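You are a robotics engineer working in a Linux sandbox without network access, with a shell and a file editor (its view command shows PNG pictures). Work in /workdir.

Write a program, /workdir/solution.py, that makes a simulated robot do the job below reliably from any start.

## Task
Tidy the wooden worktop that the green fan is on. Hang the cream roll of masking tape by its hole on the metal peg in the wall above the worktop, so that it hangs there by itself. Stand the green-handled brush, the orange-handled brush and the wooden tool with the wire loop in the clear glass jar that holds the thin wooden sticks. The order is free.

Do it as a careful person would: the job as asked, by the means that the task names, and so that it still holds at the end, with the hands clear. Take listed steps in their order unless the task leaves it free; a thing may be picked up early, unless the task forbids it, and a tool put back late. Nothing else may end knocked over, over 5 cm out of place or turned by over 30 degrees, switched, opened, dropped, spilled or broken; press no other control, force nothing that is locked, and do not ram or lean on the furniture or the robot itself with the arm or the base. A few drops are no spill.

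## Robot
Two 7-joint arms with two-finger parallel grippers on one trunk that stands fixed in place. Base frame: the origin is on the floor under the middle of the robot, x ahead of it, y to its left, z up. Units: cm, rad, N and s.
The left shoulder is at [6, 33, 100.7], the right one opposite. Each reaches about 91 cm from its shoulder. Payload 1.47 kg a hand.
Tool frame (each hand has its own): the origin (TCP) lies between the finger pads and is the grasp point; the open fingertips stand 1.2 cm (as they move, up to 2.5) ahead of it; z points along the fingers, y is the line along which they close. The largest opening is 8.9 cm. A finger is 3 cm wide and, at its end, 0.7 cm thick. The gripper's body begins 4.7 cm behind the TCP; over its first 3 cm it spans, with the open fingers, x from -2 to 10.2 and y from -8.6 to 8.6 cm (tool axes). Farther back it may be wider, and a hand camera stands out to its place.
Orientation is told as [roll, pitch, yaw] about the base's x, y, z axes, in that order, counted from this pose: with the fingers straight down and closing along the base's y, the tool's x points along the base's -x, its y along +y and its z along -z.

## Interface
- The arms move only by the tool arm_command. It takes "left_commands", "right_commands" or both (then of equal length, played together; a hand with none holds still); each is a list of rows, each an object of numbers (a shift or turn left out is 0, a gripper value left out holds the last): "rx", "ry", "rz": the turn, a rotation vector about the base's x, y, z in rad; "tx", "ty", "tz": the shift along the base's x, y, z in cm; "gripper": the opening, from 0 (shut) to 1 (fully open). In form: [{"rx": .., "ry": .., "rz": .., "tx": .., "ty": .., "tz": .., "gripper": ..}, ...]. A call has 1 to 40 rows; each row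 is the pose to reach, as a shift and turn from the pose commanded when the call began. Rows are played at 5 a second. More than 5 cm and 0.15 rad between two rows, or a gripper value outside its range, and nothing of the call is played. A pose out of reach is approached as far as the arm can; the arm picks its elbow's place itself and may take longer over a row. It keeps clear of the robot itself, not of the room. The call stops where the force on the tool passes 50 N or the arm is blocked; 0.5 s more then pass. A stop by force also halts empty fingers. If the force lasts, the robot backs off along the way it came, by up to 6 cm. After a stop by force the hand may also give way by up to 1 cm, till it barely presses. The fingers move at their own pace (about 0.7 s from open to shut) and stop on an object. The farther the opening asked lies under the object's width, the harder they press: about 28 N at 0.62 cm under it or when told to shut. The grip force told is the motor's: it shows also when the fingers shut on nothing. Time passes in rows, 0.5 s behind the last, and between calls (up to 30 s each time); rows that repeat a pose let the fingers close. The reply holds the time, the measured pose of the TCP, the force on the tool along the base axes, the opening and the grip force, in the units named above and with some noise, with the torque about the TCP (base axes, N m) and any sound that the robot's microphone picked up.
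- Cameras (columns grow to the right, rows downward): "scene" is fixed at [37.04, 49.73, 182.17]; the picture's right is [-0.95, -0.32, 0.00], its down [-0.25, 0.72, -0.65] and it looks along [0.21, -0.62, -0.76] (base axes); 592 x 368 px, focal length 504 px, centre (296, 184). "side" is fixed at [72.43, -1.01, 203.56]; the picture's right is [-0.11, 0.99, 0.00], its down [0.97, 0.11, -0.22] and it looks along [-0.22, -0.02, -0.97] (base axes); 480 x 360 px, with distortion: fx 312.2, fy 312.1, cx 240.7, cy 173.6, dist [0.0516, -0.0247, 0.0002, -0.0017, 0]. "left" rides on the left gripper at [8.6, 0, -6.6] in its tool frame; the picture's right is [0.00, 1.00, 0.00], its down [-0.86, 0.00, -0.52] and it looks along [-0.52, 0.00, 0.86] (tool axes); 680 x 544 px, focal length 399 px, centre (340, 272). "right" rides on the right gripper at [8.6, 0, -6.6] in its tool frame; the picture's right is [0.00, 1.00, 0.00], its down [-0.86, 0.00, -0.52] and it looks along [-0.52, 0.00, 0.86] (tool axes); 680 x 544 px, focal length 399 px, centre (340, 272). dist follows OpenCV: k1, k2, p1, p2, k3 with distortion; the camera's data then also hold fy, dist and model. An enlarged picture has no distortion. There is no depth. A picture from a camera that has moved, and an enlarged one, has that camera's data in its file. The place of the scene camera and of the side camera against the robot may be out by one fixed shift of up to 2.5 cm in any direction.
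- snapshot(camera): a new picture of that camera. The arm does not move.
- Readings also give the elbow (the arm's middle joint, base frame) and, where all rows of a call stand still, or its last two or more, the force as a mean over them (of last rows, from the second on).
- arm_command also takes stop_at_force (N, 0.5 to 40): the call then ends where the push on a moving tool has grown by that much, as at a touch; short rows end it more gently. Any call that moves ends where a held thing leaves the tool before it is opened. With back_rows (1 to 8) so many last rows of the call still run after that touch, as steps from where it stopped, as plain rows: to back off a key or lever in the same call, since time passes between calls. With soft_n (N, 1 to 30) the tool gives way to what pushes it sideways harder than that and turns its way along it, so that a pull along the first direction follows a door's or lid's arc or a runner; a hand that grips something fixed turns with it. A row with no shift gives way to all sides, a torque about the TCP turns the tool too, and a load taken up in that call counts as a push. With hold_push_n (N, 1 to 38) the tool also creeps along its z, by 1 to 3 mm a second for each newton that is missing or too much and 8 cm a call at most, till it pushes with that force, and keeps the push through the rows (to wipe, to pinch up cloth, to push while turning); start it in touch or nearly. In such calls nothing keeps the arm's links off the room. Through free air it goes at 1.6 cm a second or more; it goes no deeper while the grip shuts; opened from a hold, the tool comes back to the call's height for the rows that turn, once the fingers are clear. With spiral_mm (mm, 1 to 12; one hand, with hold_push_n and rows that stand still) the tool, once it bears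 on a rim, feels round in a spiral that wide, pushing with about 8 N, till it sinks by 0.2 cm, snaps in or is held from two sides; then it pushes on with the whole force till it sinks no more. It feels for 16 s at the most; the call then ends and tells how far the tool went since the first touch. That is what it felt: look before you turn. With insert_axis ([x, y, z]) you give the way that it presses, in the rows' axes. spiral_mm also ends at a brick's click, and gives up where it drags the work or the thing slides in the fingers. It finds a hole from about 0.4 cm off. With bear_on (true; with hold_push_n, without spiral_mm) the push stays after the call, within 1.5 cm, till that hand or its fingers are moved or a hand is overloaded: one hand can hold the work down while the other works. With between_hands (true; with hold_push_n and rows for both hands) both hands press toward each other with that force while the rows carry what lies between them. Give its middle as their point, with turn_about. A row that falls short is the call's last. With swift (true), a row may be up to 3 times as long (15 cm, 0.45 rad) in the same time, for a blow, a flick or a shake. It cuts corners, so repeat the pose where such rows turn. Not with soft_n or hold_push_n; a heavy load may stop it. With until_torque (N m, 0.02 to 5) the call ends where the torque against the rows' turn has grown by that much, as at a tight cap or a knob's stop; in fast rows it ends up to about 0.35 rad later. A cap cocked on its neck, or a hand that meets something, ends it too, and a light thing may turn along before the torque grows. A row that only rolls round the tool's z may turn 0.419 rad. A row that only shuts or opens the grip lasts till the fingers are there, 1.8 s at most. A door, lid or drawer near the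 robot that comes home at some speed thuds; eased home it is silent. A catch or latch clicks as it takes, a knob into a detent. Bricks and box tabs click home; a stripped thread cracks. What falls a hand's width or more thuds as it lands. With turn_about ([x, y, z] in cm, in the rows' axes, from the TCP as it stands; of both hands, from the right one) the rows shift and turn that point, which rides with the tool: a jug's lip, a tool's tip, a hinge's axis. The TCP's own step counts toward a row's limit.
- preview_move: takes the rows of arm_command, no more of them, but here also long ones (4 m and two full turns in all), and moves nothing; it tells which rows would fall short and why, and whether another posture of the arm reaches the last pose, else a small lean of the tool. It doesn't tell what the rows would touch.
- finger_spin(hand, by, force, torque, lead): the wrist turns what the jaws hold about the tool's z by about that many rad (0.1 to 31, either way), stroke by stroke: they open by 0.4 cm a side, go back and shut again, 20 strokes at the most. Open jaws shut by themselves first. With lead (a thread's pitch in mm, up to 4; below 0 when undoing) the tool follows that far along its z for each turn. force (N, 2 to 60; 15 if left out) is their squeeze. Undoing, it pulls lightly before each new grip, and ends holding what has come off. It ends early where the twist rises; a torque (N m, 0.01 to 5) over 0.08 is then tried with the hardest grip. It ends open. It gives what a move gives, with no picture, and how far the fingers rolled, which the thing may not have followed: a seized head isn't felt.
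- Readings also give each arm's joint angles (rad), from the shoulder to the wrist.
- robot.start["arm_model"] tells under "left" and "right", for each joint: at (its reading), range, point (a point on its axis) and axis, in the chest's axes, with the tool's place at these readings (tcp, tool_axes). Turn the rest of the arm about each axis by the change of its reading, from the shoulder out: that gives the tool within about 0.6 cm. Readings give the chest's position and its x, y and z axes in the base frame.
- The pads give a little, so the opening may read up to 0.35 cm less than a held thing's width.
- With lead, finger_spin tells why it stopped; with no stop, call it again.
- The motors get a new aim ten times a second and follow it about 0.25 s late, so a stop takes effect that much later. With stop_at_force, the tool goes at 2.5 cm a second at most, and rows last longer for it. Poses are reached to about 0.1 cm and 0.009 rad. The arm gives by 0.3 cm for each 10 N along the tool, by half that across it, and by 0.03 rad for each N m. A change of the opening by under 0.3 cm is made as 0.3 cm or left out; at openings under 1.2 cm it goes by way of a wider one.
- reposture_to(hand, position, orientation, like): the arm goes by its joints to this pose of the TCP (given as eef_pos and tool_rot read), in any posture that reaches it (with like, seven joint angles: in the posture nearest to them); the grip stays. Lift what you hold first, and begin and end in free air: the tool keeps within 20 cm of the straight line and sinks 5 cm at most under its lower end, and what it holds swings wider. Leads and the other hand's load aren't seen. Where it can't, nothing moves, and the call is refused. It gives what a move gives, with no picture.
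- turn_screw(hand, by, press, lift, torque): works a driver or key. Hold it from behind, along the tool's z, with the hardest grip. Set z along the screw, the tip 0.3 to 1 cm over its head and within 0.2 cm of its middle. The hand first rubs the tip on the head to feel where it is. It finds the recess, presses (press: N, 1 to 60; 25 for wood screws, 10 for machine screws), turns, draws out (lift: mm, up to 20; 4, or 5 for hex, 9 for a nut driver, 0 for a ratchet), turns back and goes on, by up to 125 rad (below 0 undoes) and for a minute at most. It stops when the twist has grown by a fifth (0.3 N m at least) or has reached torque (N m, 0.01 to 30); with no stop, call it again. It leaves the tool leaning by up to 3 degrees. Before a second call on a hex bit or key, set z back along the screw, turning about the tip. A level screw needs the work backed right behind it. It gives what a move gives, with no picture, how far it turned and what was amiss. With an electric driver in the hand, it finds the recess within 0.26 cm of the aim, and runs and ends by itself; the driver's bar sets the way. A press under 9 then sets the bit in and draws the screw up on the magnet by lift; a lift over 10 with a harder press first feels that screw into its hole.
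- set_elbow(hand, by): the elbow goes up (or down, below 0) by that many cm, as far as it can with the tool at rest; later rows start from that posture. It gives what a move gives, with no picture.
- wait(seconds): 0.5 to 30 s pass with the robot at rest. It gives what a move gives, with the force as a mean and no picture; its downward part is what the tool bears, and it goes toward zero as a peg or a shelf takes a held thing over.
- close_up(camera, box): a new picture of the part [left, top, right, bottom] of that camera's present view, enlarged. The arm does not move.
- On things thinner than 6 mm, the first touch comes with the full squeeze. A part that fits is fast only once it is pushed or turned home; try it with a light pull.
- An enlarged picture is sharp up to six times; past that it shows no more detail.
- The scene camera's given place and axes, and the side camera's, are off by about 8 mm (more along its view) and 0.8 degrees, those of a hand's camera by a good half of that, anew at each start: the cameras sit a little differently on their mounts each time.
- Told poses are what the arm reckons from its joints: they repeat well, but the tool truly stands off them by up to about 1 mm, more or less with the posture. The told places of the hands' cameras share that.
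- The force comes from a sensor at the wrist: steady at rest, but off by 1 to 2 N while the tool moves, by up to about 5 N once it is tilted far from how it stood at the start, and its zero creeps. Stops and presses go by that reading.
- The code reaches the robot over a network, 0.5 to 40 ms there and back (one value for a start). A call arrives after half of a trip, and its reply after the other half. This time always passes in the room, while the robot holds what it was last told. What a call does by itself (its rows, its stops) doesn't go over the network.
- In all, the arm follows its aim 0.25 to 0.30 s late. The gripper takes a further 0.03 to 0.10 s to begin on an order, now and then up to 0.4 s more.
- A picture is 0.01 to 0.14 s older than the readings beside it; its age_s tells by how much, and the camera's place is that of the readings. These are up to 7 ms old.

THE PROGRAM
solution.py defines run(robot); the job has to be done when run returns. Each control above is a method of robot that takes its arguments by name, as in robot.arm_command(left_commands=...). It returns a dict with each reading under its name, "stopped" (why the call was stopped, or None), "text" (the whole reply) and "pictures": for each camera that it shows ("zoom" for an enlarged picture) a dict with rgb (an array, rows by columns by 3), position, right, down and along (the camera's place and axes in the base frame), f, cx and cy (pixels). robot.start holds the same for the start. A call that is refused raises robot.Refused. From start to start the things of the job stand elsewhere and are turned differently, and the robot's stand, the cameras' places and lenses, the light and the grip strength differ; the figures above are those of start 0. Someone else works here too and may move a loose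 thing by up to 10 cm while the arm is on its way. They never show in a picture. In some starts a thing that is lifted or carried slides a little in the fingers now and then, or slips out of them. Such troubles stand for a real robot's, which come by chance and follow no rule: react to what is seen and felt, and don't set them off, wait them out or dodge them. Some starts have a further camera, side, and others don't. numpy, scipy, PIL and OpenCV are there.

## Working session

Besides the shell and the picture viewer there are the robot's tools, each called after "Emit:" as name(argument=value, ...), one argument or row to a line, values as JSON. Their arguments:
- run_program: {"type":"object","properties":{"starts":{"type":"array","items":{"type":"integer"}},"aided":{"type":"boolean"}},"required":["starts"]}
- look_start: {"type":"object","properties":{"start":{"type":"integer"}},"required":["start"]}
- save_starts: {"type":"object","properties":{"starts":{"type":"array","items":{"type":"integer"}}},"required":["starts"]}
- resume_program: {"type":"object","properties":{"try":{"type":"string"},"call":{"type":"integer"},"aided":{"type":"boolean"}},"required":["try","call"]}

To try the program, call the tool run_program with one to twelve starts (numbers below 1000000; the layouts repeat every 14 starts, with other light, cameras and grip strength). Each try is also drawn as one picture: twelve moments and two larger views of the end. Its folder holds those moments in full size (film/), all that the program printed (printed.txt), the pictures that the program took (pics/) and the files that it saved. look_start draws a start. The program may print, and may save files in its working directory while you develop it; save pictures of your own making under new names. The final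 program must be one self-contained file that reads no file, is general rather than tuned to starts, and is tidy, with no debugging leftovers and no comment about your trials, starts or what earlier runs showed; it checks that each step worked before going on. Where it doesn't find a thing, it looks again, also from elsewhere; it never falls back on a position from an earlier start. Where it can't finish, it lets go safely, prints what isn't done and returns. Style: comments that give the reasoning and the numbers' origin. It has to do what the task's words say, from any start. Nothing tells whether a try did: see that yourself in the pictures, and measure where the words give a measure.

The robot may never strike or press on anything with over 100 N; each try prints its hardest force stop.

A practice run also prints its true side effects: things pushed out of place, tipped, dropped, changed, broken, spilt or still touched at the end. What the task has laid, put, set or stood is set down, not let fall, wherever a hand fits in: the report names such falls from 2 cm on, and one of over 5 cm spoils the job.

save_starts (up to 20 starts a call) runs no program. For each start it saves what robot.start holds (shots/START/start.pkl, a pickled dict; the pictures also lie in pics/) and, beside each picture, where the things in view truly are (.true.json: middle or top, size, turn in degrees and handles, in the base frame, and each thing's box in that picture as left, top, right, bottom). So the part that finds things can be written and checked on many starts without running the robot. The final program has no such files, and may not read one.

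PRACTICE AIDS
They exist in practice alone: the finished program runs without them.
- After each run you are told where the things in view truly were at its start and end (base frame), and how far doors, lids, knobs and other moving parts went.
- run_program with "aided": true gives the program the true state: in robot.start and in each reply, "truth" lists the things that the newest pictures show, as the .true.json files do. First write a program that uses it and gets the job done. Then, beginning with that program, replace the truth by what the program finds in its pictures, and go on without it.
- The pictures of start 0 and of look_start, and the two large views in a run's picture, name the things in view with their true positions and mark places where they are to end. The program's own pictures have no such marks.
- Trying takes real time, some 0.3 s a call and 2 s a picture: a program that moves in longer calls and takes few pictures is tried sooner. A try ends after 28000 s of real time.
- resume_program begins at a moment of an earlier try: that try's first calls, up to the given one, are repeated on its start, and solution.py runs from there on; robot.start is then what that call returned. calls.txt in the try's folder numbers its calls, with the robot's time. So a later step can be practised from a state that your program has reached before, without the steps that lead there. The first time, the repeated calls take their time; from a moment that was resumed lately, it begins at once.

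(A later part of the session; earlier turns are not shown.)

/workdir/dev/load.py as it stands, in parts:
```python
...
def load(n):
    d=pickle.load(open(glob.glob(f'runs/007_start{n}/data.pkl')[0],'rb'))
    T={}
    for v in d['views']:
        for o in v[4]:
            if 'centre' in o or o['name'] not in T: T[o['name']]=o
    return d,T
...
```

View /workdir/runs/021_start208/film.png

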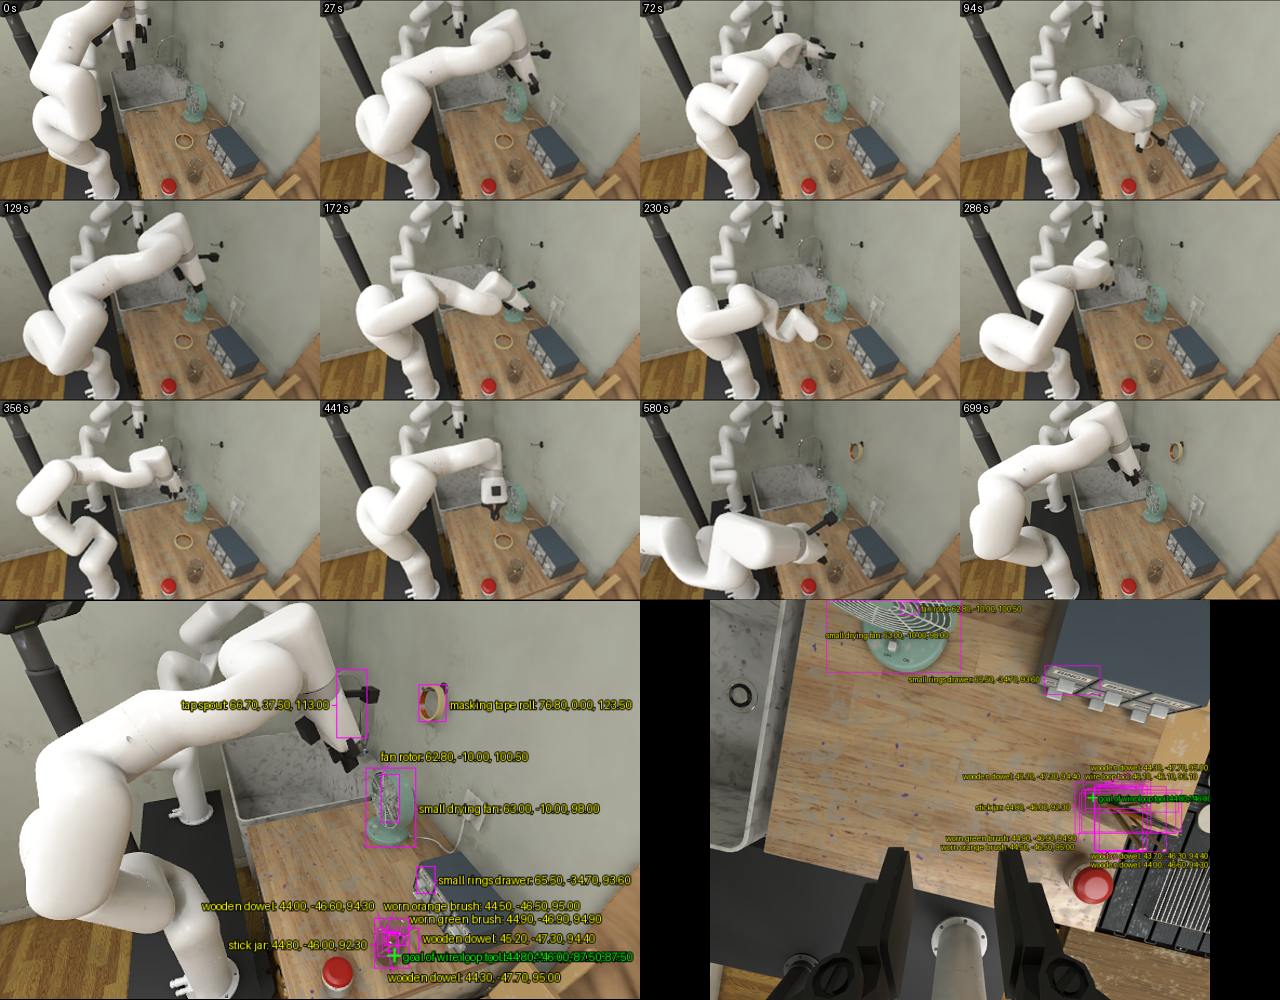

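View /workdir/runs/021_start205/film.png

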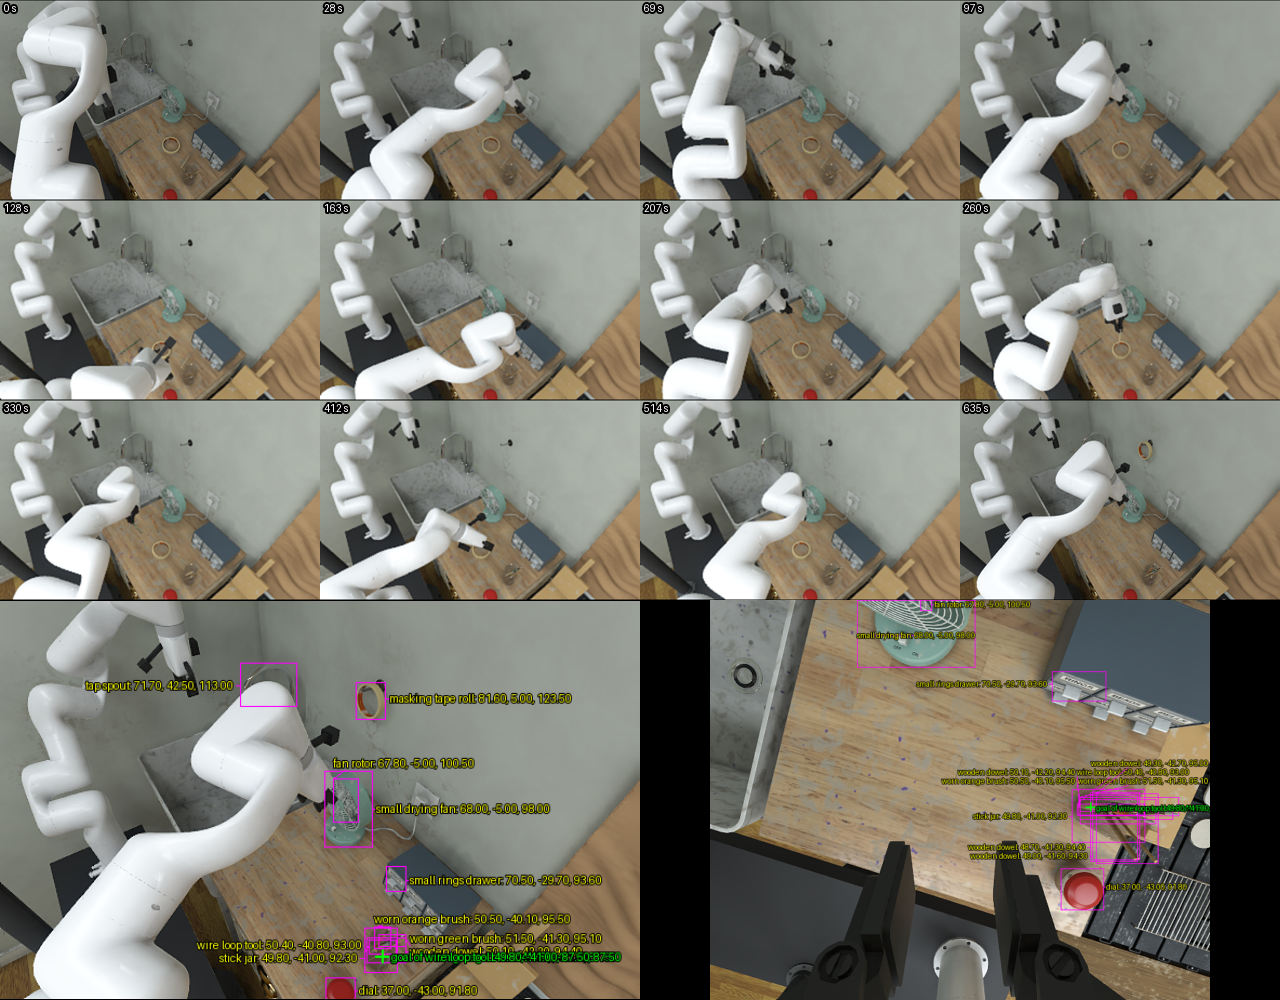

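```bash
cd /workdir; ls runs/021_start208 runs/021_start208/film; cat runs/021_start208/printed.txt; sed -n 45,110p runs/021_start208/calls.txt | cut -c1-200
```

```text
runs/021_start208:
calls.txt
film
film.png
pics
printed.txt
solution.py

runs/021_start208/film:
00_0s.png
01_27s.png
02_72s.png
03_94s.png
04_129s.png
05_172s.png
06_230s.png
07_286s.png
08_356s.png
09_441s.png
10_580s.png
11_699s.png
Setback with the roll of tape: stopped in row 10 (right hand): the held thing left the tool; the commanded pose is now the measured one
45 74.8 s close_up
46 76.8 s arm_command
47 77.3 s preview_move
48 82.7 s arm_command
49 86.8 s arm_command
50 88.2 s reposture_to
51 90.5 s arm_command
52 90.5 s snapshot
53 94.3 s arm_command
54 96.0 s arm_command
55 97.5 s arm_command
56 97.6 s snapshot
57 98.9 s preview_move
58 101.2 s arm_command
59 101.4 s preview_move
60 104.7 s arm_command
61 104.9 s preview_move
62 110.2 s arm_command
63 110.2 s snapshot
64 110.4 s preview_move
65 113.7 s arm_command
66 115.2 s reposture_to
67 115.2 s snapshot
68 115.5 s preview_move
69 120.8 s arm_command
70 122.3 s arm_command
71 125.1 s reposture_to
72 125.1 s snapshot
73 125.2 s preview_move
74 129.4 s arm_command
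75 131.0 s reposture_to
76 131.0 s snapshot
77 131.3 s preview_move
78 135.0 s arm_command
79 137.0 s reposture_to
80 137.0 s snapshot
81 150.8 s preview_move
82 154.7 s arm_command
83 154.7 s snapshot
84 154.8 s close_up
85 155.0 s preview_move
86 156.3 s arm_command
87 156.3 s snapshot
88 156.4 s close_up
89 156.6 s preview_move
90 161.9 s arm_command
91 163.2 s arm_command
92 165.3 s reposture_to
93 165.3 s snapshot
94 165.4 s preview_move
95 167.3 s arm_command
96 167.4 s snapshot
97 170.1 s arm_command
98 170.2 s preview_move
99 172.3 s arm_command
100 175.1 s arm_command
101 175.2 s snapshot
102 177.5 s arm_command
103 179.7 s arm_command
104 180.8 s arm_command
105 182.3 s arm_command
106 183.9 s arm_command
107 184.6 s preview_move
108 190.0 s arm_command
109 191.6 s reposture_to
110 194.1 s arm_command
```

```bash
cd /workdir && cat > dev/ends.py <<'EOF'
import sys, glob, cv2, numpy as np, os
run = sys.argv[1]
tiles = []
for d in sorted(glob.glob(f'runs/{run}_start*')):
    z = sorted(glob.glob(d + '/pics/*zoom*.png'))
    if not z:
        continue
    # last round: one or two views of the roll, then the jar's views
    ims = [cv2.imread(p) for p in z[-8:]]
    import json
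    meta = [json.load(open(p[:-4] + '.json')) for p in z[-8:]]
    def along(m):
        return m.get('along') or m.get('camera', {}).get('along')
    wall = [i for i, m in enumerate(meta) if along(m) and along(m)[2] > -0.5]
    a = ims[wall[-1]] if wall else ims[0]
    b = ims[-1]
    t = np.hstack([cv2.resize(x[:, 68:612], (256, 256)) for x in (a, b)])
    cv2.putText(t, d.split('start')[-1], (4, 18), 0, 0.6, (0, 255, 255), 2)
    tiles.append(t)
while len(tiles) % 3: tiles.append(np.zeros_like(tiles[0]))
cv2.imwrite('dev/ends.png', np.vstack([np.hstack(tiles[i:i+3]) for i in range(0, len(tiles), 3)]))
EOF
python dev/ends.py 021; ls runs/021_start200/pics | tail -8
```

```text
336_zoom.json
336_zoom.png
341_zoom.json
341_zoom.png
345_zoom.json
345_zoom.png
348_zoom.json
348_zoom.png
```

View /workdir/dev/ends.png

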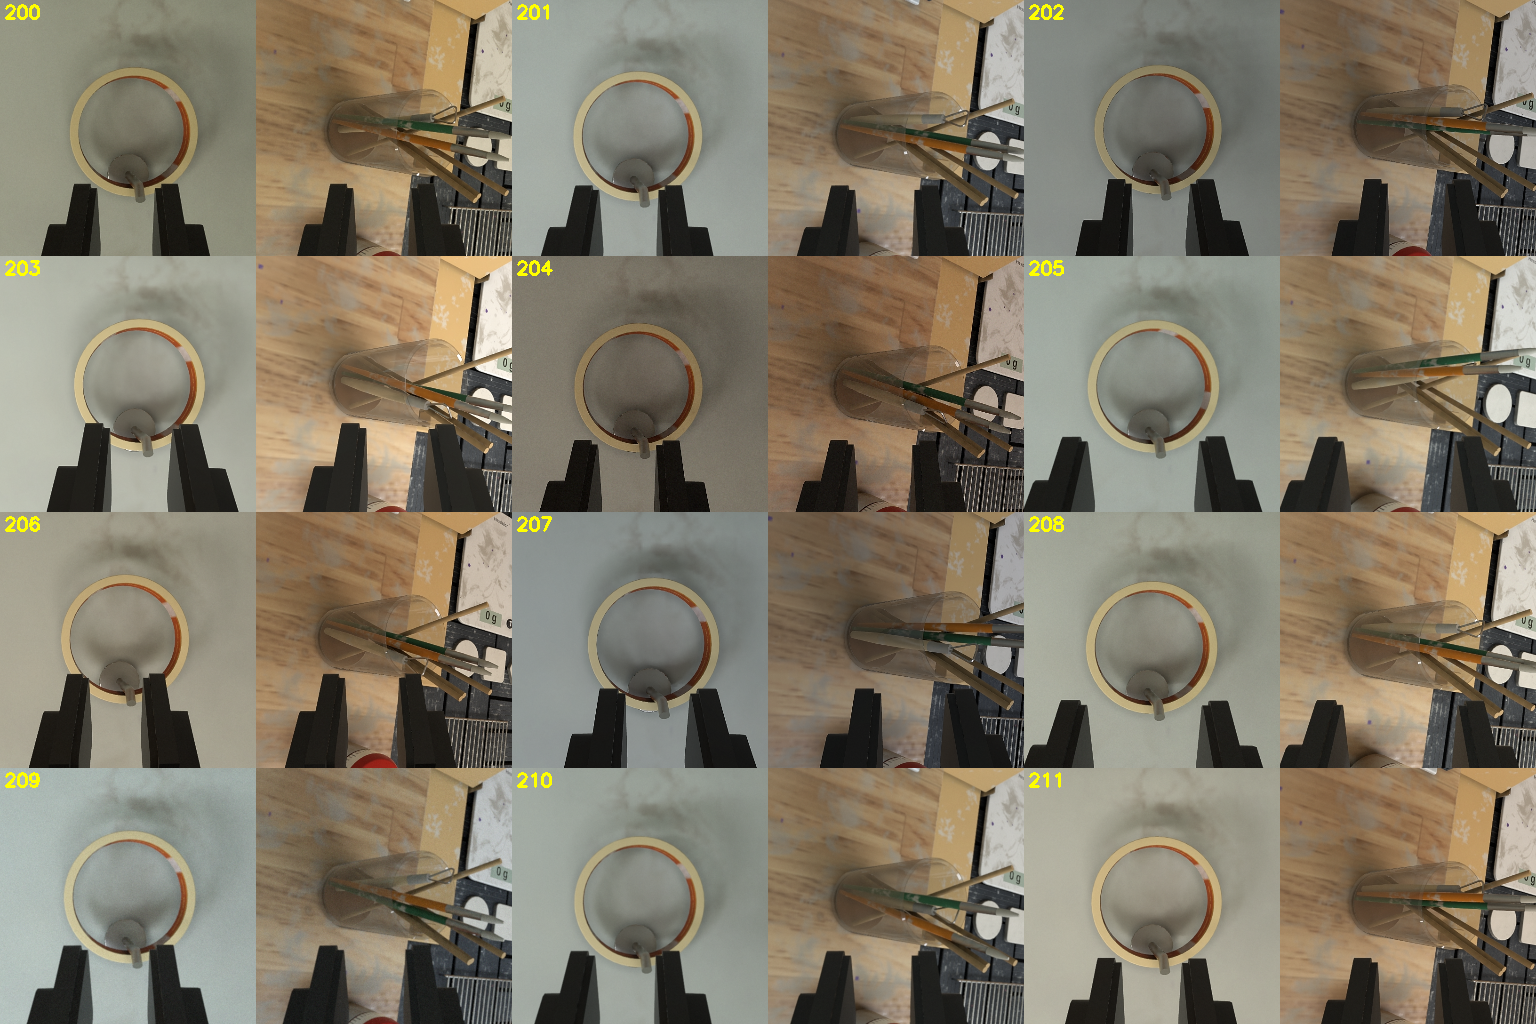

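Emit:
run_program(
  starts=[212,213,3114,3115,4216,4217,5318,5319,6420,6421,7522,7523],
)

```text
start 212: the program ran to its end; ended at 601 s after 322 calls; force stops 0; side effects: none; picture: runs/022_start212/film.png
truly, at the start (base frame, cm): masking tape roll middle [53.8, -27.0, 87.9], turned -90.0 degrees; wall peg top [81.5, 0.0, 127.5], turned -90.0 degrees; worn green brush middle [44.9, -3.0, 87.3], turned 123.0 degrees; stick jar top [49.8, -46.0, 87.5], turned -90.0 degrees; worn orange brush middle [40.4, -19.9, 87.3], turned -108.0 degrees; wire loop tool middle [51.8, -35.7, 87.4], turned 178.0 degrees; tap spout middle [71.7, 37.5, 113.0], turned to 0.0 degrees (shut 0.0, open 60.0)
truly, at the end (base frame, cm): masking tape roll middle [81.2, 0.0, 123.5], turned -90.0 degrees; wall peg top [81.5, 0.0, 127.5], turned -90.0 degrees; worn green brush middle [50.0, -46.9, 94.8], turned 89.0 degrees; stick jar top [49.8, -46.0, 87.5], turned -90.0 degrees; worn orange brush middle [50.2, -46.2, 95.2], turned 76.0 degrees; wire loop tool middle [48.6, -45.2, 93.1], turned -126.0 degrees; fan rotor middle [67.8, -10.0, 100.5], turned to -0.0 degrees (shut 0.0, open 360.0); wooden dowel middle [48.6, -46.3, 94.4], turned -160.0 degrees; wooden dowel middle [49.0, -46.6, 94.4], turned -159.0 degrees; wooden dowel middle [49.3, -47.7, 95.0], turned -156.0 degrees; wooden dowel middle [50.2, -47.2, 94.4], turned -36.0 degrees; tap spout middle [71.7, 37.5, 113.0], turned to 0.0 degrees (shut 0.0, open 60.0); stick jar middle [49.8, -46.0, 92.3], turned -90.0 degrees; small drying fan middle [68.0, -10.0, 98.0], turned -90.0 degrees; small rings drawer middle [70.5, -34.7, 93.6], slid to 0.0 (shut 0.0, open 8.5); dial middle [37.0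, -48.0, 91.8], turned to 0.0 degrees (shut 0.0, open 355.0)
truly, parts that move: tap spout turns from 0 (shut) to 60 (open) degrees: 0 at the start, 0 to 0 on the way, 0 at the end; fan rotor turns from 0 (shut) to 360 (open) degrees: -0 at the start, -0 to -0 on the way, -0 at the end; fan switch slides from 0 (shut) to 14 (open) mm: 0 at the start, 0 to 0 on the way, 0 at the end; dial turns from 0 (shut) to 355 (open) degrees: 0 at the start, 0 to 0 on the way, 0 at the end; small rings drawer slides from 0 (shut) to 85 (open) mm: 0 at the start, 0 to 0 on the way, 0 at the end; small beads drawer slides from 0 (shut) to 85 (open) mm: 0 at the start, 0 to 0 on the way, 0 at the end; small bells drawer slides from 0 (shut) to 85 (open) mm: 0 at the start, 0 to 0 on the way, 0 at the end; small hooks drawer slides from 0 (shut) to 85 (open) mm: 0 at the start, 0 to 0 on the way, 0 at the end
Setback with the roll of tape: the roll is no longer where it was seen

start 213: the program ran to its end; ended at 547 s after 289 calls; force stops 0; side effects: none; picture: runs/022_start213/film.png
truly, at the start (base frame, cm): masking tape roll middle [53.8, -22.0, 87.9], turned -90.0 degrees; wall peg top [81.5, 5.0, 127.5], turned -90.0 degrees; worn green brush middle [36.4, 6.2, 87.3], turned -177.0 degrees; stick jar top [49.8, -41.0, 87.5], turned -90.0 degrees; worn orange brush middle [64.1, 7.6, 87.3], turned 168.0 degrees; wire loop tool middle [59.2, -37.9, 87.4], turned 70.0 degrees
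truly, at the end (base frame, cm): masking tape roll middle [81.8, 4.9, 123.4], turned -84.0 degrees; wall peg top [81.5, 5.0, 127.5], turned -90.0 degrees; worn green brush middle [49.1, -41.1, 95.1], turned 67.0 degrees; stick jar top [49.8, -41.0, 87.5], turned -90.0 degrees; worn orange brush middle [49.7, -41.4, 95.0], turned 73.0 degrees; wire loop tool middle [48.6, -40.3, 93.1], turned -129.0 degrees; fan rotor middle [67.8, -5.0, 100.5], turned to -0.0 degrees (shut 0.0, open 360.0); wooden dowel middle [48.8, -41.2, 94.3], turned -159.0 degrees; wooden dowel middle [49.0, -41.6, 94.4], turned -159.0 degrees; wooden dowel middle [49.3, -42.6, 95.0], turned -156.0 degrees; wooden dowel middle [50.2, -42.2, 94.4], turned -38.0 degrees; stick jar middle [49.8, -41.0, 92.3], turned -90.0 degrees; small drying fan middle [68.0, -5.0, 98.0], turned -90.0 degrees; small rings drawer middle [70.5, -29.7, 93.6], slid to 0.0 (shut 0.0, open 8.5); wooden bead middle [67.3, -35.6, 93.1], turned -90.0 degrees; dial middle [37.0, -43.0, 91.8], turned to 0.0 degrees (shut 0.0, open 355.0)
truly, parts that move: fan rotor turns from 0 (shut) to 360 (open) degrees: -0 at the start, -0 to -0 on the way, -0 at the end; fan switch slides from 0 (shut) to 14 (open) mm: 0 at the start, 0 to 0 on the way, 0 at the end; dial turns from 0 (shut) to 355 (open) degrees: 0 at the start, 0 to 0 on the way, 0 at the end; small rings drawer slides from 0 (shut) to 85 (open) mm: 0 at the start, 0 to 0 on the way, 0 at the end; tap spout turns from 0 (shut) to 60 (open) degrees: 0 at the start, 0 to 0 on the way, 0 at the end; small beads drawer slides from 0 (shut) to 85 (open) mm: 0 at the start, 0 to 0 on the way, 0 at the end; small bells drawer slides from 0 (shut) to 85 (open) mm: 0 at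 the start, 0 to 0 on the way, 0 at the end; small hooks drawer slides from 0 (shut) to 85 (open) mm: 0 at the start, 0 to 0 on the way, 0 at the end

start 3114: the program ran to its end; ended at 523 s after 280 calls; force stops 0; side effects: none; picture: runs/022_start3114/film.png
truly, at the start (base frame, cm): masking tape roll middle [48.8, -22.0, 87.9], turned -90.0 degrees; wall peg top [76.5, 5.0, 127.5], turned -90.0 degrees; worn green brush middle [36.8, 4.6, 87.3], turned 90.0 degrees; stick jar top [44.8, -41.0, 87.5], turned -90.0 degrees; worn orange brush middle [50.8, -1.0, 87.3], turned 109.0 degrees; wire loop tool middle [50.5, -32.7, 87.4], turned -145.0 degrees; tap spout middle [66.7, 42.5, 113.0], turned to 0.0 degrees (shut 0.0, open 60.0)
truly, at the end (base frame, cm): masking tape roll middle [76.7, 5.0, 123.4], turned -85.0 degrees; wall peg top [76.5, 5.0, 127.5], turned -90.0 degrees; worn green brush middle [46.2, -41.9, 95.2], turned 99.0 degrees; stick jar top [44.8, -41.0, 87.5], turned -90.0 degrees; worn orange brush middle [45.8, -41.1, 95.1], turned 101.0 degrees; wire loop tool middle [45.0, -40.8, 92.9], turned -76.0 degrees; tap spout middle [66.7, 42.5, 113.0], turned to 0.0 degrees (shut 0.0, open 60.0); fan rotor middle [62.8, -5.0, 100.5], turned to -0.0 degrees (shut 0.0, open 360.0); wooden dowel middle [43.6, -41.4, 94.5], turned -163.0 degrees; wooden dowel middle [44.0, -41.7, 94.3], turned -161.0 degrees; wooden dowel middle [44.3, -42.7, 95.0], turned -157.0 degrees; wooden dowel middle [45.2, -42.2, 94.4], turned -36.0 degrees; stick jar middle [44.8, -41.0, 92.3], turned -90.0 degrees; small drying fan middle [63.0, -5.0, 98.0], turned -90.0 degrees; small rings drawer middle [65.5, -29.7, 93.6],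 slid to 0.0 (shut 0.0, open 8.5); dial middle [32.0, -43.0, 91.8], turned to 0.0 degrees (shut 0.0, open 355.0)
truly, parts that move: tap spout turns from 0 (shut) to 60 (open) degrees: 0 at the start, 0 to 0 on the way, 0 at the end; fan rotor turns from 0 (shut) to 360 (open) degrees: -0 at the start, -0 to -0 on the way, -0 at the end; fan switch slides from 0 (shut) to 14 (open) mm: 0 at the start, 0 to 0 on the way, 0 at the end; small rings drawer slides from 0 (shut) to 85 (open) mm: 0 at the start, 0 to 0 on the way, 0 at the end; dial turns from 0 (shut) to 355 (open) degrees: 0 at the start, 0 to 0 on the way, 0 at the end; small beads drawer slides from 0 (shut) to 85 (open) mm: 0 at the start, 0 to 0 on the way, 0 at the end; small bells drawer slides from 0 (shut) to 85 (open) mm: 0 at the start, 0 to 0 on the way, 0 at the end; small hooks drawer slides from 0 (shut) to 85 (open) mm: 0 at the start, 0 to 0 on the way, 0 at the end

start 3115: the program ran to its end; ended at 549 s after 286 calls; force stops 0; side effects: none; picture: runs/022_start3115/film.png
truly, at the start (base frame, cm): masking tape roll middle [48.8, -27.0, 87.9], turned -90.0 degrees; wall peg top [76.5, 0.0, 127.5], turned -90.0 degrees; worn green brush middle [49.1, -9.0, 87.3], turned 133.0 degrees; stick jar top [44.8, -46.0, 87.5], turned -90.0 degrees; worn orange brush middle [40.0, 1.0, 87.3], turned 170.0 degrees; wire loop tool middle [60.9, -23.1, 87.4], turned -21.0 degrees; tap spout middle [66.7, 37.5, 113.0], turned to 0.0 degrees (shut 0.0, open 60.0)
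truly, at the end (base frame, cm): masking tape roll middle [76.8, 0.0, 123.4], turned -84.0 degrees; wall peg top [76.5, 0.0, 127.5], turned -90.0 degrees; worn green brush middle [45.0, -46.9, 94.9], turned 85.0 degrees; stick jar top [44.8, -46.0, 87.5], turned -90.0 degrees; worn orange brush middle [44.5, -46.5, 95.0], turned 83.0 degrees; wire loop tool middle [46.1, -45.9, 93.0], turned -81.0 degrees; tap spout middle [66.7, 37.5, 113.0], turned to 0.0 degrees (shut 0.0, open 60.0); fan rotor middle [62.8, -10.0, 100.5], turned to -0.0 degrees (shut 0.0, open 360.0); wooden dowel middle [43.7, -46.4, 94.4], turned -161.0 degrees; wooden dowel middle [44.1, -46.6, 94.3], turned -158.0 degrees; wooden dowel middle [44.3, -47.7, 95.0], turned -156.0 degrees; wooden dowel middle [45.2, -47.2, 94.4], turned -37.0 degrees; stick jar middle [44.8, -46.0, 92.3], turned -90.0 degrees; small drying fan middle [63.0, -10.0, 98.0], turned -90.0 degrees; small rings drawer middle [65.5, -34.7, 93.6], slid to 0.0 (shut 0.0, open 8.5); dial middle [32.0, -48.0, 91.8], turned to 0.0 degrees (shut 0.0, open 355.0)
truly, parts that move: tap spout turns from 0 (shut) to 60 (open) degrees: 0 at the start, 0 to 0 on the way, 0 at the end; fan rotor turns from 0 (shut) to 360 (open) degrees: -0 at the start, -0 to -0 on the way, -0 at the end; fan switch slides from 0 (shut) to 14 (open) mm: 0 at the start, 0 to 0 on the way, 0 at the end; small rings drawer slides from 0 (shut) to 85 (open) mm: 0 at the start, 0 to 0 on the way, 0 at the end; cold tap turns from 0 (shut) to 85 (open) degrees: 0 at the start, 0 to 0 on the way, 0 at the end; small beads drawer slides from 0 (shut) to 85 (open) mm: 0 at the start, 0 to 0 on the way, 0 at the end; dial turns from 0 (shut) to 355 (open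) degrees: 0 at the start, 0 to 0 on the way, 0 at the end; small bells drawer slides from 0 (shut) to 85 (open) mm: 0 at the start, 0 to 0 on the way, 0 at the end

start 4216: the program ran to its end; ended at 459 s after 244 calls; force stops 0; side effects: none; picture: runs/022_start4216/film.png
truly, at the start (base frame, cm): masking tape roll middle [53.8, -27.0, 87.9], turned -90.0 degrees; wall peg top [81.5, 0.0, 127.5], turned -90.0 degrees; worn green brush middle [44.9, -3.0, 87.3], turned 123.0 degrees; stick jar top [49.8, -46.0, 87.5], turned -90.0 degrees; worn orange brush middle [40.4, -19.9, 87.3], turned -108.0 degrees; wire loop tool middle [51.8, -35.7, 87.4], turned 178.0 degrees; tap spout middle [71.7, 37.5, 113.0], turned to 0.0 degrees (shut 0.0, open 60.0)
truly, at the end (base frame, cm): masking tape roll middle [81.5, -0.1, 123.4], turned -79.0 degrees; wall peg top [81.5, 0.0, 127.5], turned -90.0 degrees; worn green brush middle [49.5, -45.4, 95.3], turned 55.0 degrees; stick jar top [49.8, -46.0, 87.5], turned -90.0 degrees; worn orange brush middle [50.3, -45.7, 95.3], turned 60.0 degrees; wire loop tool middle [50.5, -45.9, 93.0], turned -67.0 degrees; fan rotor middle [67.8, -10.0, 100.5], turned to -0.0 degrees (shut 0.0, open 360.0); wooden dowel middle [48.6, -46.3, 94.5], turned -165.0 degrees; wooden dowel middle [49.0, -46.6, 94.3], turned -162.0 degrees; wooden dowel middle [49.3, -47.6, 95.0], turned -156.0 degrees; wooden dowel middle [50.1, -47.2, 94.4], turned -38.0 degrees; tap spout middle [71.7, 37.5, 113.0], turned to 0.0 degrees (shut 0.0, open 60.0); stick jar middle [49.8, -46.0, 92.3], turned -90.0 degrees; small drying fan middle [68.0, -10.0, 98.0], turned -90.0 degrees; small rings drawer middle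 [70.5, -34.7, 93.6], slid to 0.0 (shut 0.0, open 8.5); dial middle [37.0, -48.0, 91.8], turned to 0.0 degrees (shut 0.0, open 355.0)
truly, parts that move: tap spout turns from 0 (shut) to 60 (open) degrees: 0 at the start, 0 to 0 on the way, 0 at the end; fan rotor turns from 0 (shut) to 360 (open) degrees: -0 at the start, -0 to -0 on the way, -0 at the end; fan switch slides from 0 (shut) to 14 (open) mm: 0 at the start, 0 to 0 on the way, 0 at the end; small rings drawer slides from 0 (shut) to 85 (open) mm: 0 at the start, 0 to 0 on the way, 0 at the end; dial turns from 0 (shut) to 355 (open) degrees: 0 at the start, 0 to 0 on the way, 0 at the end; small beads drawer slides from 0 (shut) to 85 (open) mm: 0 at the start, 0 to 0 on the way, 0 at the end; small bells drawer slides from 0 (shut) to 85 (open) mm: 0 at the start, 0 to 0 on the way, 0 at the end; small hooks drawer slides from 0 (shut) to 85 (open) mm: 0 at the start, 0 to 0 on the way, 0 at the end

start 4217: the program ran to its end; ended at 563 s after 294 calls; force stops 0; side effects: none; picture: runs/022_start4217/film.png
truly, at the start (base frame, cm): masking tape roll middle [53.8, -22.0, 87.9], turned -90.0 degrees; wall peg top [81.5, 5.0, 127.5], turned -90.0 degrees; worn green brush middle [36.4, 6.2, 87.3], turned -177.0 degrees; stick jar top [49.8, -41.0, 87.5], turned -90.0 degrees; worn orange brush middle [64.1, 7.6, 87.3], turned 168.0 degrees; wire loop tool middle [59.2, -37.9, 87.4], turned 70.0 degrees; tap spout middle [71.7, 42.5, 113.0], turned to 0.0 degrees (shut 0.0, open 60.0)
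truly, at the end (base frame, cm): masking tape roll middle [81.6, 5.0, 123.5], turned -84.0 degrees; wall peg top [81.5, 5.0, 127.5], turned -90.0 degrees; worn green brush middle [49.7, -41.8, 94.9], turned 72.0 degrees; stick jar top [49.8, -41.0, 87.5], turned -90.0 degrees; worn orange brush middle [49.1, -41.3, 95.0], turned 68.0 degrees; wire loop tool middle [50.8, -41.1, 93.1], turned -81.0 degrees; tap spout middle [71.7, 42.5, 113.0], turned to 0.0 degrees (shut 0.0, open 60.0); fan rotor middle [67.8, -5.0, 100.5], turned to -0.0 degrees (shut 0.0, open 360.0); wooden dowel middle [48.7, -41.4, 94.5], turned -170.0 degrees; wooden dowel middle [49.0, -41.7, 94.3], turned -166.0 degrees; wooden dowel middle [49.3, -42.7, 95.0], turned -158.0 degrees; wooden dowel middle [50.1, -42.3, 94.4], turned -33.0 degrees; stick jar middle [49.8, -41.0, 92.3], turned -90.0 degrees; small drying fan middle [68.0, -5.0, 98.0], turned -90.0 degrees; small rings drawer middle [70.5, -29.7, 93.6], slid to 0.0 (shut 0.0, open 8.5); dial middle [37.0, -43.0, 91.8], turned to 0.0 degrees (shut 0.0, open 355.0)
truly, parts that move: tap spout turns from 0 (shut) to 60 (open) degrees: 0 at the start, 0 to 0 on the way, 0 at the end; fan rotor turns from 0 (shut) to 360 (open) degrees: -0 at the start, -0 to -0 on the way, -0 at the end; fan switch slides from 0 (shut) to 14 (open) mm: 0 at the start, 0 to 0 on the way, 0 at the end; small rings drawer slides from 0 (shut) to 85 (open) mm: 0 at the start, 0 to 0 on the way, 0 at the end; dial turns from 0 (shut) to 355 (open) degrees: 0 at the start, 0 to 0 on the way, 0 at the end; small beads drawer slides from 0 (shut) to 85 (open) mm: 0 at the start, 0 to 0 on the way, 0 at the end; small bells drawer slides from 0 (shut) to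 85 (open) mm: 0 at the start, 0 to 0 on the way, 0 at the end; small hooks drawer slides from 0 (shut) to 85 (open) mm: 0 at the start, 0 to 0 on the way, 0 at the end

start 5318: the program ran to its end; ended at 742 s after 389 calls; force stops 0; side effects: none; picture: runs/022_start5318/film.png
truly, at the start (base frame, cm): masking tape roll middle [48.8, -27.0, 87.9], turned -90.0 degrees; wall peg top [76.5, 0.0, 127.5], turned -90.0 degrees; worn green brush middle [36.0, 2.7, 87.3], turned -13.0 degrees; stick jar top [44.8, -46.0, 87.5], turned -90.0 degrees; worn orange brush middle [51.5, -4.1, 87.3], turned -116.0 degrees; wire loop tool middle [62.0, -25.0, 87.4], turned -177.0 degrees; tap spout middle [66.7, 37.5, 113.0], turned to 0.0 degrees (shut 0.0, open 60.0)
truly, at the end (base frame, cm): masking tape roll middle [76.7, 0.0, 123.5], turned -71.0 degrees; wall peg top [76.5, 0.0, 127.5], turned -90.0 degrees; worn green brush middle [44.6, -46.4, 95.0], turned 75.0 degrees; stick jar top [44.8, -46.0, 87.5], turned -90.0 degrees; worn orange brush middle [44.1, -46.1, 95.1], turned 72.0 degrees; wire loop tool middle [45.6, -46.0, 93.0], turned -95.0 degrees; tap spout middle [66.7, 37.5, 113.0], turned to 0.0 degrees (shut 0.0, open 60.0); fan rotor middle [62.8, -10.0, 100.5], turned to -0.0 degrees (shut 0.0, open 360.0); wooden dowel middle [43.7, -46.2, 94.4], turned -162.0 degrees; wooden dowel middle [44.0, -46.6, 94.3], turned -162.0 degrees; wooden dowel middle [44.3, -47.7, 95.0], turned -156.0 degrees; wooden dowel middle [45.2, -47.2, 94.4], turned -37.0 degrees; stick jar middle [44.8, -46.0, 92.3], turned -90.0 degrees; small drying fan middle [63.0, -10.0, 98.0], turned -90.0 degrees; small rings drawer middle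 [65.5, -34.7, 93.6], slid to 0.0 (shut 0.0, open 8.5); dial middle [32.0, -48.0, 91.8], turned to 0.0 degrees (shut 0.0, open 355.0)
truly, parts that move: tap spout turns from 0 (shut) to 60 (open) degrees: 0 at the start, 0 to 0 on the way, 0 at the end; fan rotor turns from 0 (shut) to 360 (open) degrees: -0 at the start, -0 to -0 on the way, -0 at the end; fan switch slides from 0 (shut) to 14 (open) mm: 0 at the start, 0 to 0 on the way, 0 at the end; dial turns from 0 (shut) to 355 (open) degrees: 0 at the start, 0 to 0 on the way, 0 at the end; small rings drawer slides from 0 (shut) to 85 (open) mm: 0 at the start, 0 to 0 on the way, 0 at the end; small beads drawer slides from 0 (shut) to 85 (open) mm: 0 at the start, 0 to 0 on the way, 0 at the end; small bells drawer slides from 0 (shut) to 85 (open) mm: 0 at the start, 0 to 0 on the way, 0 at the end; small hooks drawer slides from 0 (shut) to 85 (open) mm: 0 at the start, 0 to 0 on the way, 0 at the end
Setback with the roll of tape: stopped in row 4 (right hand): the held thing left the tool; the commanded pose is now the measured one
Setback with the roll of tape: the roll is no longer where it was seen

start 5319: the program ran to its end; ended at 855 s after 463 calls; force stops 0; side effects: none; picture: runs/022_start5319/film.png
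truly, at the start (base frame, cm): masking tape roll middle [53.8, -22.0, 87.9], turned -90.0 degrees; wall peg top [81.5, 5.0, 127.5], turned -90.0 degrees; worn green brush middle [42.3, 5.0, 87.3], turned 82.0 degrees; stick jar top [49.8, -41.0, 87.5], turned -90.0 degrees; worn orange brush middle [44.7, -14.1, 87.3], turned -78.0 degrees; wire loop tool middle [52.0, -31.9, 87.4], turned 174.0 degrees; tap spout middle [71.7, 42.5, 113.0], turned to 0.0 degrees (shut 0.0, open 60.0)
truly, at the end (base frame, cm): masking tape roll middle [82.1, 5.0, 123.4], turned -90.0 degrees; wall peg top [81.5, 5.0, 127.5], turned -90.0 degrees; worn green brush middle [49.9, -41.9, 94.9], turned 74.0 degrees; stick jar top [49.8, -41.0, 87.5], turned -90.0 degrees; worn orange brush middle [49.3, -41.4, 95.0], turned 66.0 degrees; wire loop tool middle [51.1, -41.2, 93.1], turned -84.0 degrees; tap spout middle [71.7, 42.5, 113.0], turned to 0.0 degrees (shut 0.0, open 60.0); fan rotor middle [67.8, -5.0, 100.5], turned to -0.0 degrees (shut 0.0, open 360.0); wooden dowel middle [48.7, -41.4, 94.4], turned -165.0 degrees; wooden dowel middle [49.1, -41.7, 94.3], turned -162.0 degrees; wooden dowel middle [49.3, -42.7, 95.0], turned -158.0 degrees; wooden dowel middle [50.1, -42.3, 94.4], turned -36.0 degrees; stick jar middle [49.8, -41.0, 92.3], turned -90.0 degrees; small drying fan middle [68.0, -5.0, 98.0], turned -90.0 degrees; small rings drawer middle [70.5, -29.7, 93.6], slid to 0.0 (shut 0.0, open 8.5); dial middle [37.0, -43.0, 91.8], turned to 0.0 degrees (shut 0.0, open 355.0)
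truly, parts that move: tap spout turns from 0 (shut) to 60 (open) degrees: 0 at the start, 0 to 0 on the way, 0 at the end; fan rotor turns from 0 (shut) to 360 (open) degrees: -0 at the start, -0 to -0 on the way, -0 at the end; fan switch slides from 0 (shut) to 14 (open) mm: 0 at the start, 0 to 0 on the way, 0 at the end; dial turns from 0 (shut) to 355 (open) degrees: 0 at the start, 0 to 0 on the way, 0 at the end; small rings drawer slides from 0 (shut) to 85 (open) mm: 0 at the start, 0 to 0 on the way, 0 at the end; small beads drawer slides from 0 (shut) to 85 (open) mm: 0 at the start, 0 to 0 on the way, 0 at the end; small bells drawer slides from 0 (shut) to 85 (open) mm: 0 at the start, 0 to 0 on the way, 0 at the end; small hooks drawer slides from 0 (shut) to 85 (open) mm: 0 at the start, 0 to 0 on the way, 0 at the end
Setback with the roll of tape: the roll is no longer where it was seen
Setback with the roll of tape: the roll is not seen in the hand
Setback with the roll of tape: the roll is not seen in the hand
Setback with the wire loop tool: stopped in row 11 (right hand): the held thing left the tool; the commanded pose is now the measured one

start 6420: the program ran to its end; ended at 636 s after 329 calls; force stops 0; side effects: none; picture: runs/022_start6420/film.png
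truly, at the start (base frame, cm): masking tape roll middle [53.8, -22.0, 87.9], turned -90.0 degrees; wall peg top [81.5, 5.0, 127.5], turned -90.0 degrees; worn green brush middle [51.8, 5.7, 87.3], turned -168.0 degrees; stick jar top [49.8, -41.0, 87.5], turned -90.0 degrees; worn orange brush middle [31.1, -8.8, 87.3], turned 134.0 degrees; wire loop tool middle [40.5, -22.5, 87.4], turned -82.0 degrees
truly, at the end (base frame, cm): masking tape roll middle [81.5, 5.0, 123.5], turned 103.0 degrees; wall peg top [81.5, 5.0, 127.5], turned -90.0 degrees; worn green brush middle [49.9, -41.6, 95.0], turned 80.0 degrees; stick jar top [49.8, -41.0, 87.5], turned -90.0 degrees; worn orange brush middle [49.4, -41.2, 95.1], turned 76.0 degrees; wire loop tool middle [50.8, -41.0, 93.0], turned -95.0 degrees; fan rotor middle [67.8, -5.0, 100.5], turned to -0.0 degrees (shut 0.0, open 360.0); wooden dowel middle [48.8, -41.2, 94.4], turned -163.0 degrees; wooden dowel middle [49.0, -41.6, 94.3], turned -163.0 degrees; wooden dowel middle [49.3, -42.7, 95.0], turned -156.0 degrees; wooden dowel middle [50.2, -42.2, 94.4], turned -36.0 degrees; key ring middle [67.3, -28.8, 92.7], turned -90.0 degrees; stick jar middle [49.8, -41.0, 92.3], turned -90.0 degrees; small drying fan middle [68.0, -5.0, 98.0], turned -90.0 degrees; small rings drawer middle [70.5, -29.7, 93.6], slid to 0.0 (shut 0.0, open 8.5); wooden bead middle [67.3, -35.6, 93.1], turned -90.0 degrees
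truly, parts that move: fan rotor turns from 0 (shut) to 360 (open) degrees: -0 at the start, -0 to -0 on the way, -0 at the end; fan switch slides from 0 (shut) to 14 (open) mm: 0 at the start, 0 to 0 on the way, 0 at the end; dial turns from 0 (shut) to 355 (open) degrees: 0 at the start, 0 to 0 on the way, 0 at the end; small rings drawer slides from 0 (shut) to 85 (open) mm: 0 at the start, 0 to 0 on the way, 0 at the end; tap spout turns from 0 (shut) to 60 (open) degrees: 0 at the start, 0 to 0 on the way, 0 at the end; small beads drawer slides from 0 (shut) to 85 (open) mm: 0 at the start, 0 to 0 on the way, 0 at the end; small bells drawer slides from 0 (shut) to 85 (open) mm: 0 at the start, 0 to 0 on the way, 0 at the end; top drawer slides from 0 (shut) to 445 (open) mm: 0 at the start, 0 to 0 on the way, 0 at the end

start 6421: the program ran to its end; ended at 551 s after 286 calls; force stops 0; side effects: none; picture: runs/022_start6421/film.png
truly, at the start (base frame, cm): masking tape roll middle [53.8, -22.0, 87.9], turned -90.0 degrees; wall peg top [81.5, 5.0, 127.5], turned -90.0 degrees; worn green brush middle [36.5, -9.6, 87.3], turned -173.0 degrees; stick jar top [49.8, -41.0, 87.5], turned -90.0 degrees; worn orange brush middle [54.7, -5.1, 87.3], turned 77.0 degrees; wire loop tool middle [55.8, -32.9, 87.4], turned 18.0 degrees; tap spout middle [71.7, 42.5, 113.0], turned to 0.0 degrees (shut 0.0, open 60.0)
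truly, at the end (base frame, cm): masking tape roll middle [81.6, 5.0, 123.5], turned -85.0 degrees; wall peg top [81.5, 5.0, 127.5], turned -90.0 degrees; worn green brush middle [50.1, -41.8, 94.9], turned 80.0 degrees; stick jar top [49.8, -41.0, 87.5], turned -90.0 degrees; worn orange brush middle [49.5, -41.5, 95.0], turned 76.0 degrees; wire loop tool middle [48.8, -40.5, 93.1], turned -144.0 degrees; fan rotor middle [67.8, -5.0, 100.5], turned to -0.0 degrees (shut 0.0, open 360.0); wooden dowel middle [48.7, -41.3, 94.4], turned -159.0 degrees; wooden dowel middle [49.1, -41.6, 94.3], turned -158.0 degrees; wooden dowel middle [49.3, -42.6, 95.0], turned -156.0 degrees; wooden dowel middle [50.2, -42.2, 94.4], turned -39.0 degrees; tap spout middle [71.7, 42.5, 113.0], turned to 0.0 degrees (shut 0.0, open 60.0); stick jar middle [49.8, -41.0, 92.3], turned -90.0 degrees; small drying fan middle [68.0, -5.0, 98.0], turned -90.0 degrees; small rings drawer middle [70.5, -29.7, 93.6], slid to 0.0 (shut 0.0, open 8.5); dial middle [37.0, -43.0, 91.8], turned to 0.0 degrees (shut 0.0, open 355.0)
truly, parts that move: tap spout turns from 0 (shut) to 60 (open) degrees: 0 at the start, 0 to 0 on the way, 0 at the end; fan rotor turns from 0 (shut) to 360 (open) degrees: -0 at the start, -0 to -0 on the way, -0 at the end; fan switch slides from 0 (shut) to 14 (open) mm: 0 at the start, 0 to 0 on the way, 0 at the end; dial turns from 0 (shut) to 355 (open) degrees: 0 at the start, 0 to 0 on the way, 0 at the end; small rings drawer slides from 0 (shut) to 85 (open) mm: 0 at the start, 0 to 0 on the way, 0 at the end; small beads drawer slides from 0 (shut) to 85 (open) mm: 0 at the start, 0 to 0 on the way, 0 at the end; small bells drawer slides from 0 (shut) to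 85 (open) mm: 0 at the start, 0 to 0 on the way, 0 at the end; small hooks drawer slides from 0 (shut) to 85 (open) mm: 0 at the start, 0 to 0 on the way, 0 at the end

start 7522: the program ran to its end; ended at 659 s after 352 calls; force stops 0; side effects: none; picture: runs/022_start7522/film.png
truly, at the start (base frame, cm): masking tape roll middle [53.8, -27.0, 87.9], turned -90.0 degrees; wall peg top [81.5, 0.0, 127.5], turned -90.0 degrees; worn green brush middle [38.2, -11.0, 87.3], turned 168.0 degrees; stick jar top [49.8, -46.0, 87.5], turned -90.0 degrees; worn orange brush middle [48.7, -2.7, 87.3], turned 156.0 degrees; wire loop tool middle [53.8, -38.0, 87.4], turned -28.0 degrees; tap spout middle [71.7, 37.5, 113.0], turned to 0.0 degrees (shut 0.0, open 60.0)
truly, at the end (base frame, cm): masking tape roll middle [81.2, 0.0, 123.5], turned -64.0 degrees; wall peg top [81.5, 0.0, 127.5], turned -90.0 degrees; worn green brush middle [49.6, -46.4, 95.0], turned 69.0 degrees; stick jar top [49.8, -46.0, 87.5], turned -90.0 degrees; worn orange brush middle [50.0, -46.8, 94.9], turned 70.0 degrees; wire loop tool middle [48.5, -45.2, 93.1], turned -126.0 degrees; fan rotor middle [67.8, -10.0, 100.5], turned to -0.0 degrees (shut 0.0, open 360.0); wooden dowel middle [48.8, -46.2, 94.3], turned -158.0 degrees; wooden dowel middle [49.0, -46.6, 94.3], turned -158.0 degrees; wooden dowel middle [49.3, -47.6, 95.0], turned -156.0 degrees; wooden dowel middle [50.2, -47.2, 94.4], turned -39.0 degrees; tap spout middle [71.7, 37.5, 113.0], turned to 0.0 degrees (shut 0.0, open 60.0); stick jar middle [49.8, -46.0, 92.3], turned -90.0 degrees; small drying fan middle [68.0, -10.0, 98.0], turned -90.0 degrees; small rings drawer middle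 [70.5, -34.7, 93.6], slid to 0.0 (shut 0.0, open 8.5); dial middle [37.0, -48.0, 91.8], turned to 0.0 degrees (shut 0.0, open 355.0)
truly, parts that move: tap spout turns from 0 (shut) to 60 (open) degrees: 0 at the start, 0 to 0 on the way, 0 at the end; fan rotor turns from 0 (shut) to 360 (open) degrees: -0 at the start, -0 to -0 on the way, -0 at the end; fan switch slides from 0 (shut) to 14 (open) mm: 0 at the start, 0 to 0 on the way, 0 at the end; small rings drawer slides from 0 (shut) to 85 (open) mm: 0 at the start, 0 to 0 on the way, 0 at the end; dial turns from 0 (shut) to 355 (open) degrees: 0 at the start, 0 to 0 on the way, 0 at the end; small beads drawer slides from 0 (shut) to 85 (open) mm: 0 at the start, 0 to 0 on the way, 0 at the end; small bells drawer slides from 0 (shut) to 85 (open) mm: 0 at the start, 0 to 0 on the way, 0 at the end; small hooks drawer slides from 0 (shut) to 85 (open) mm: 0 at the start, 0 to 0 on the way, 0 at the end
Setback with the roll of tape: stopped in row 14 (right hand): the held thing left the tool; the commanded pose is now the measured one

start 7523: the program ran to its end; ended at 520 s after 273 calls; force stops 0; side effects: none; picture: runs/022_start7523/film.png
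truly, at the start (base frame, cm): masking tape roll middle [53.8, -32.0, 87.9], turned -90.0 degrees; wall peg top [81.5, -5.0, 127.5], turned -90.0 degrees; worn green brush middle [42.4, -24.8, 87.3], turned 90.0 degrees; stick jar top [49.8, -51.0, 87.5], turned -90.0 degrees; worn orange brush middle [54.6, -2.8, 87.3], turned 8.0 degrees; wire loop tool middle [57.8, -46.1, 87.4], turned -90.0 degrees; tap spout middle [71.7, 32.5, 113.0], turned to 0.0 degrees (shut 0.0, open 60.0)
truly, at the end (base frame, cm): masking tape roll middle [81.6, -5.1, 123.5], turned -84.0 degrees; wall peg top [81.5, -5.0, 127.5], turned -90.0 degrees; worn green brush middle [50.4, -50.8, 95.3], turned 72.0 degrees; stick jar top [49.8, -51.0, 87.5], turned -90.0 degrees; worn orange brush middle [49.6, -50.6, 95.3], turned 64.0 degrees; wire loop tool middle [50.5, -51.0, 93.0], turned -66.0 degrees; fan rotor middle [67.8, -15.0, 100.5], turned to -0.0 degrees (shut 0.0, open 360.0); wooden dowel middle [48.6, -51.4, 94.5], turned -163.0 degrees; wooden dowel middle [49.0, -51.7, 94.4], turned -160.0 degrees; wooden dowel middle [49.3, -52.7, 95.0], turned -156.0 degrees; wooden dowel middle [50.2, -52.2, 94.4], turned -36.0 degrees; tap spout middle [71.7, 32.5, 113.0], turned to 0.0 degrees (shut 0.0, open 60.0); stick jar middle [49.8, -51.0, 92.3], turned -90.0 degrees; small drying fan middle [68.0, -15.0, 98.0], turned -90.0 degrees; small rings drawer middle [70.5, -39.7, 93.6], slid to 0.0 (shut 0.0, open 8.5); dial middle [37.0, -53.0, 91.8], turned to 0.0 degrees (shut 0.0, open 355.0)
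truly, parts that move: tap spout turns from 0 (shut) to 60 (open) degrees: 0 at the start, 0 to 0 on the way, 0 at the end; fan rotor turns from 0 (shut) to 360 (open) degrees: -0 at the start, -0 to -0 on the way, -0 at the end; fan switch slides from 0 (shut) to 14 (open) mm: 0 at the start, 0 to 0 on the way, 0 at the end; dial turns from 0 (shut) to 355 (open) degrees: 0 at the start, 0 to 0 on the way, 0 at the end; small rings drawer slides from 0 (shut) to 85 (open) mm: 0 at the start, 0 to 0 on the way, 0 at the end; small beads drawer slides from 0 (shut) to 85 (open) mm: 0 at the start, 0 to 0 on the way, 0 at the end; small bells drawer slides from 0 (shut) to 85 (open) mm: 0 at the start, 0 to 0 on the way, 0 at the end; small hooks drawer slides from 0 (shut) to 85 (open) mm: 0 at the start, 0 to 0 on the way, 0 at the end
```

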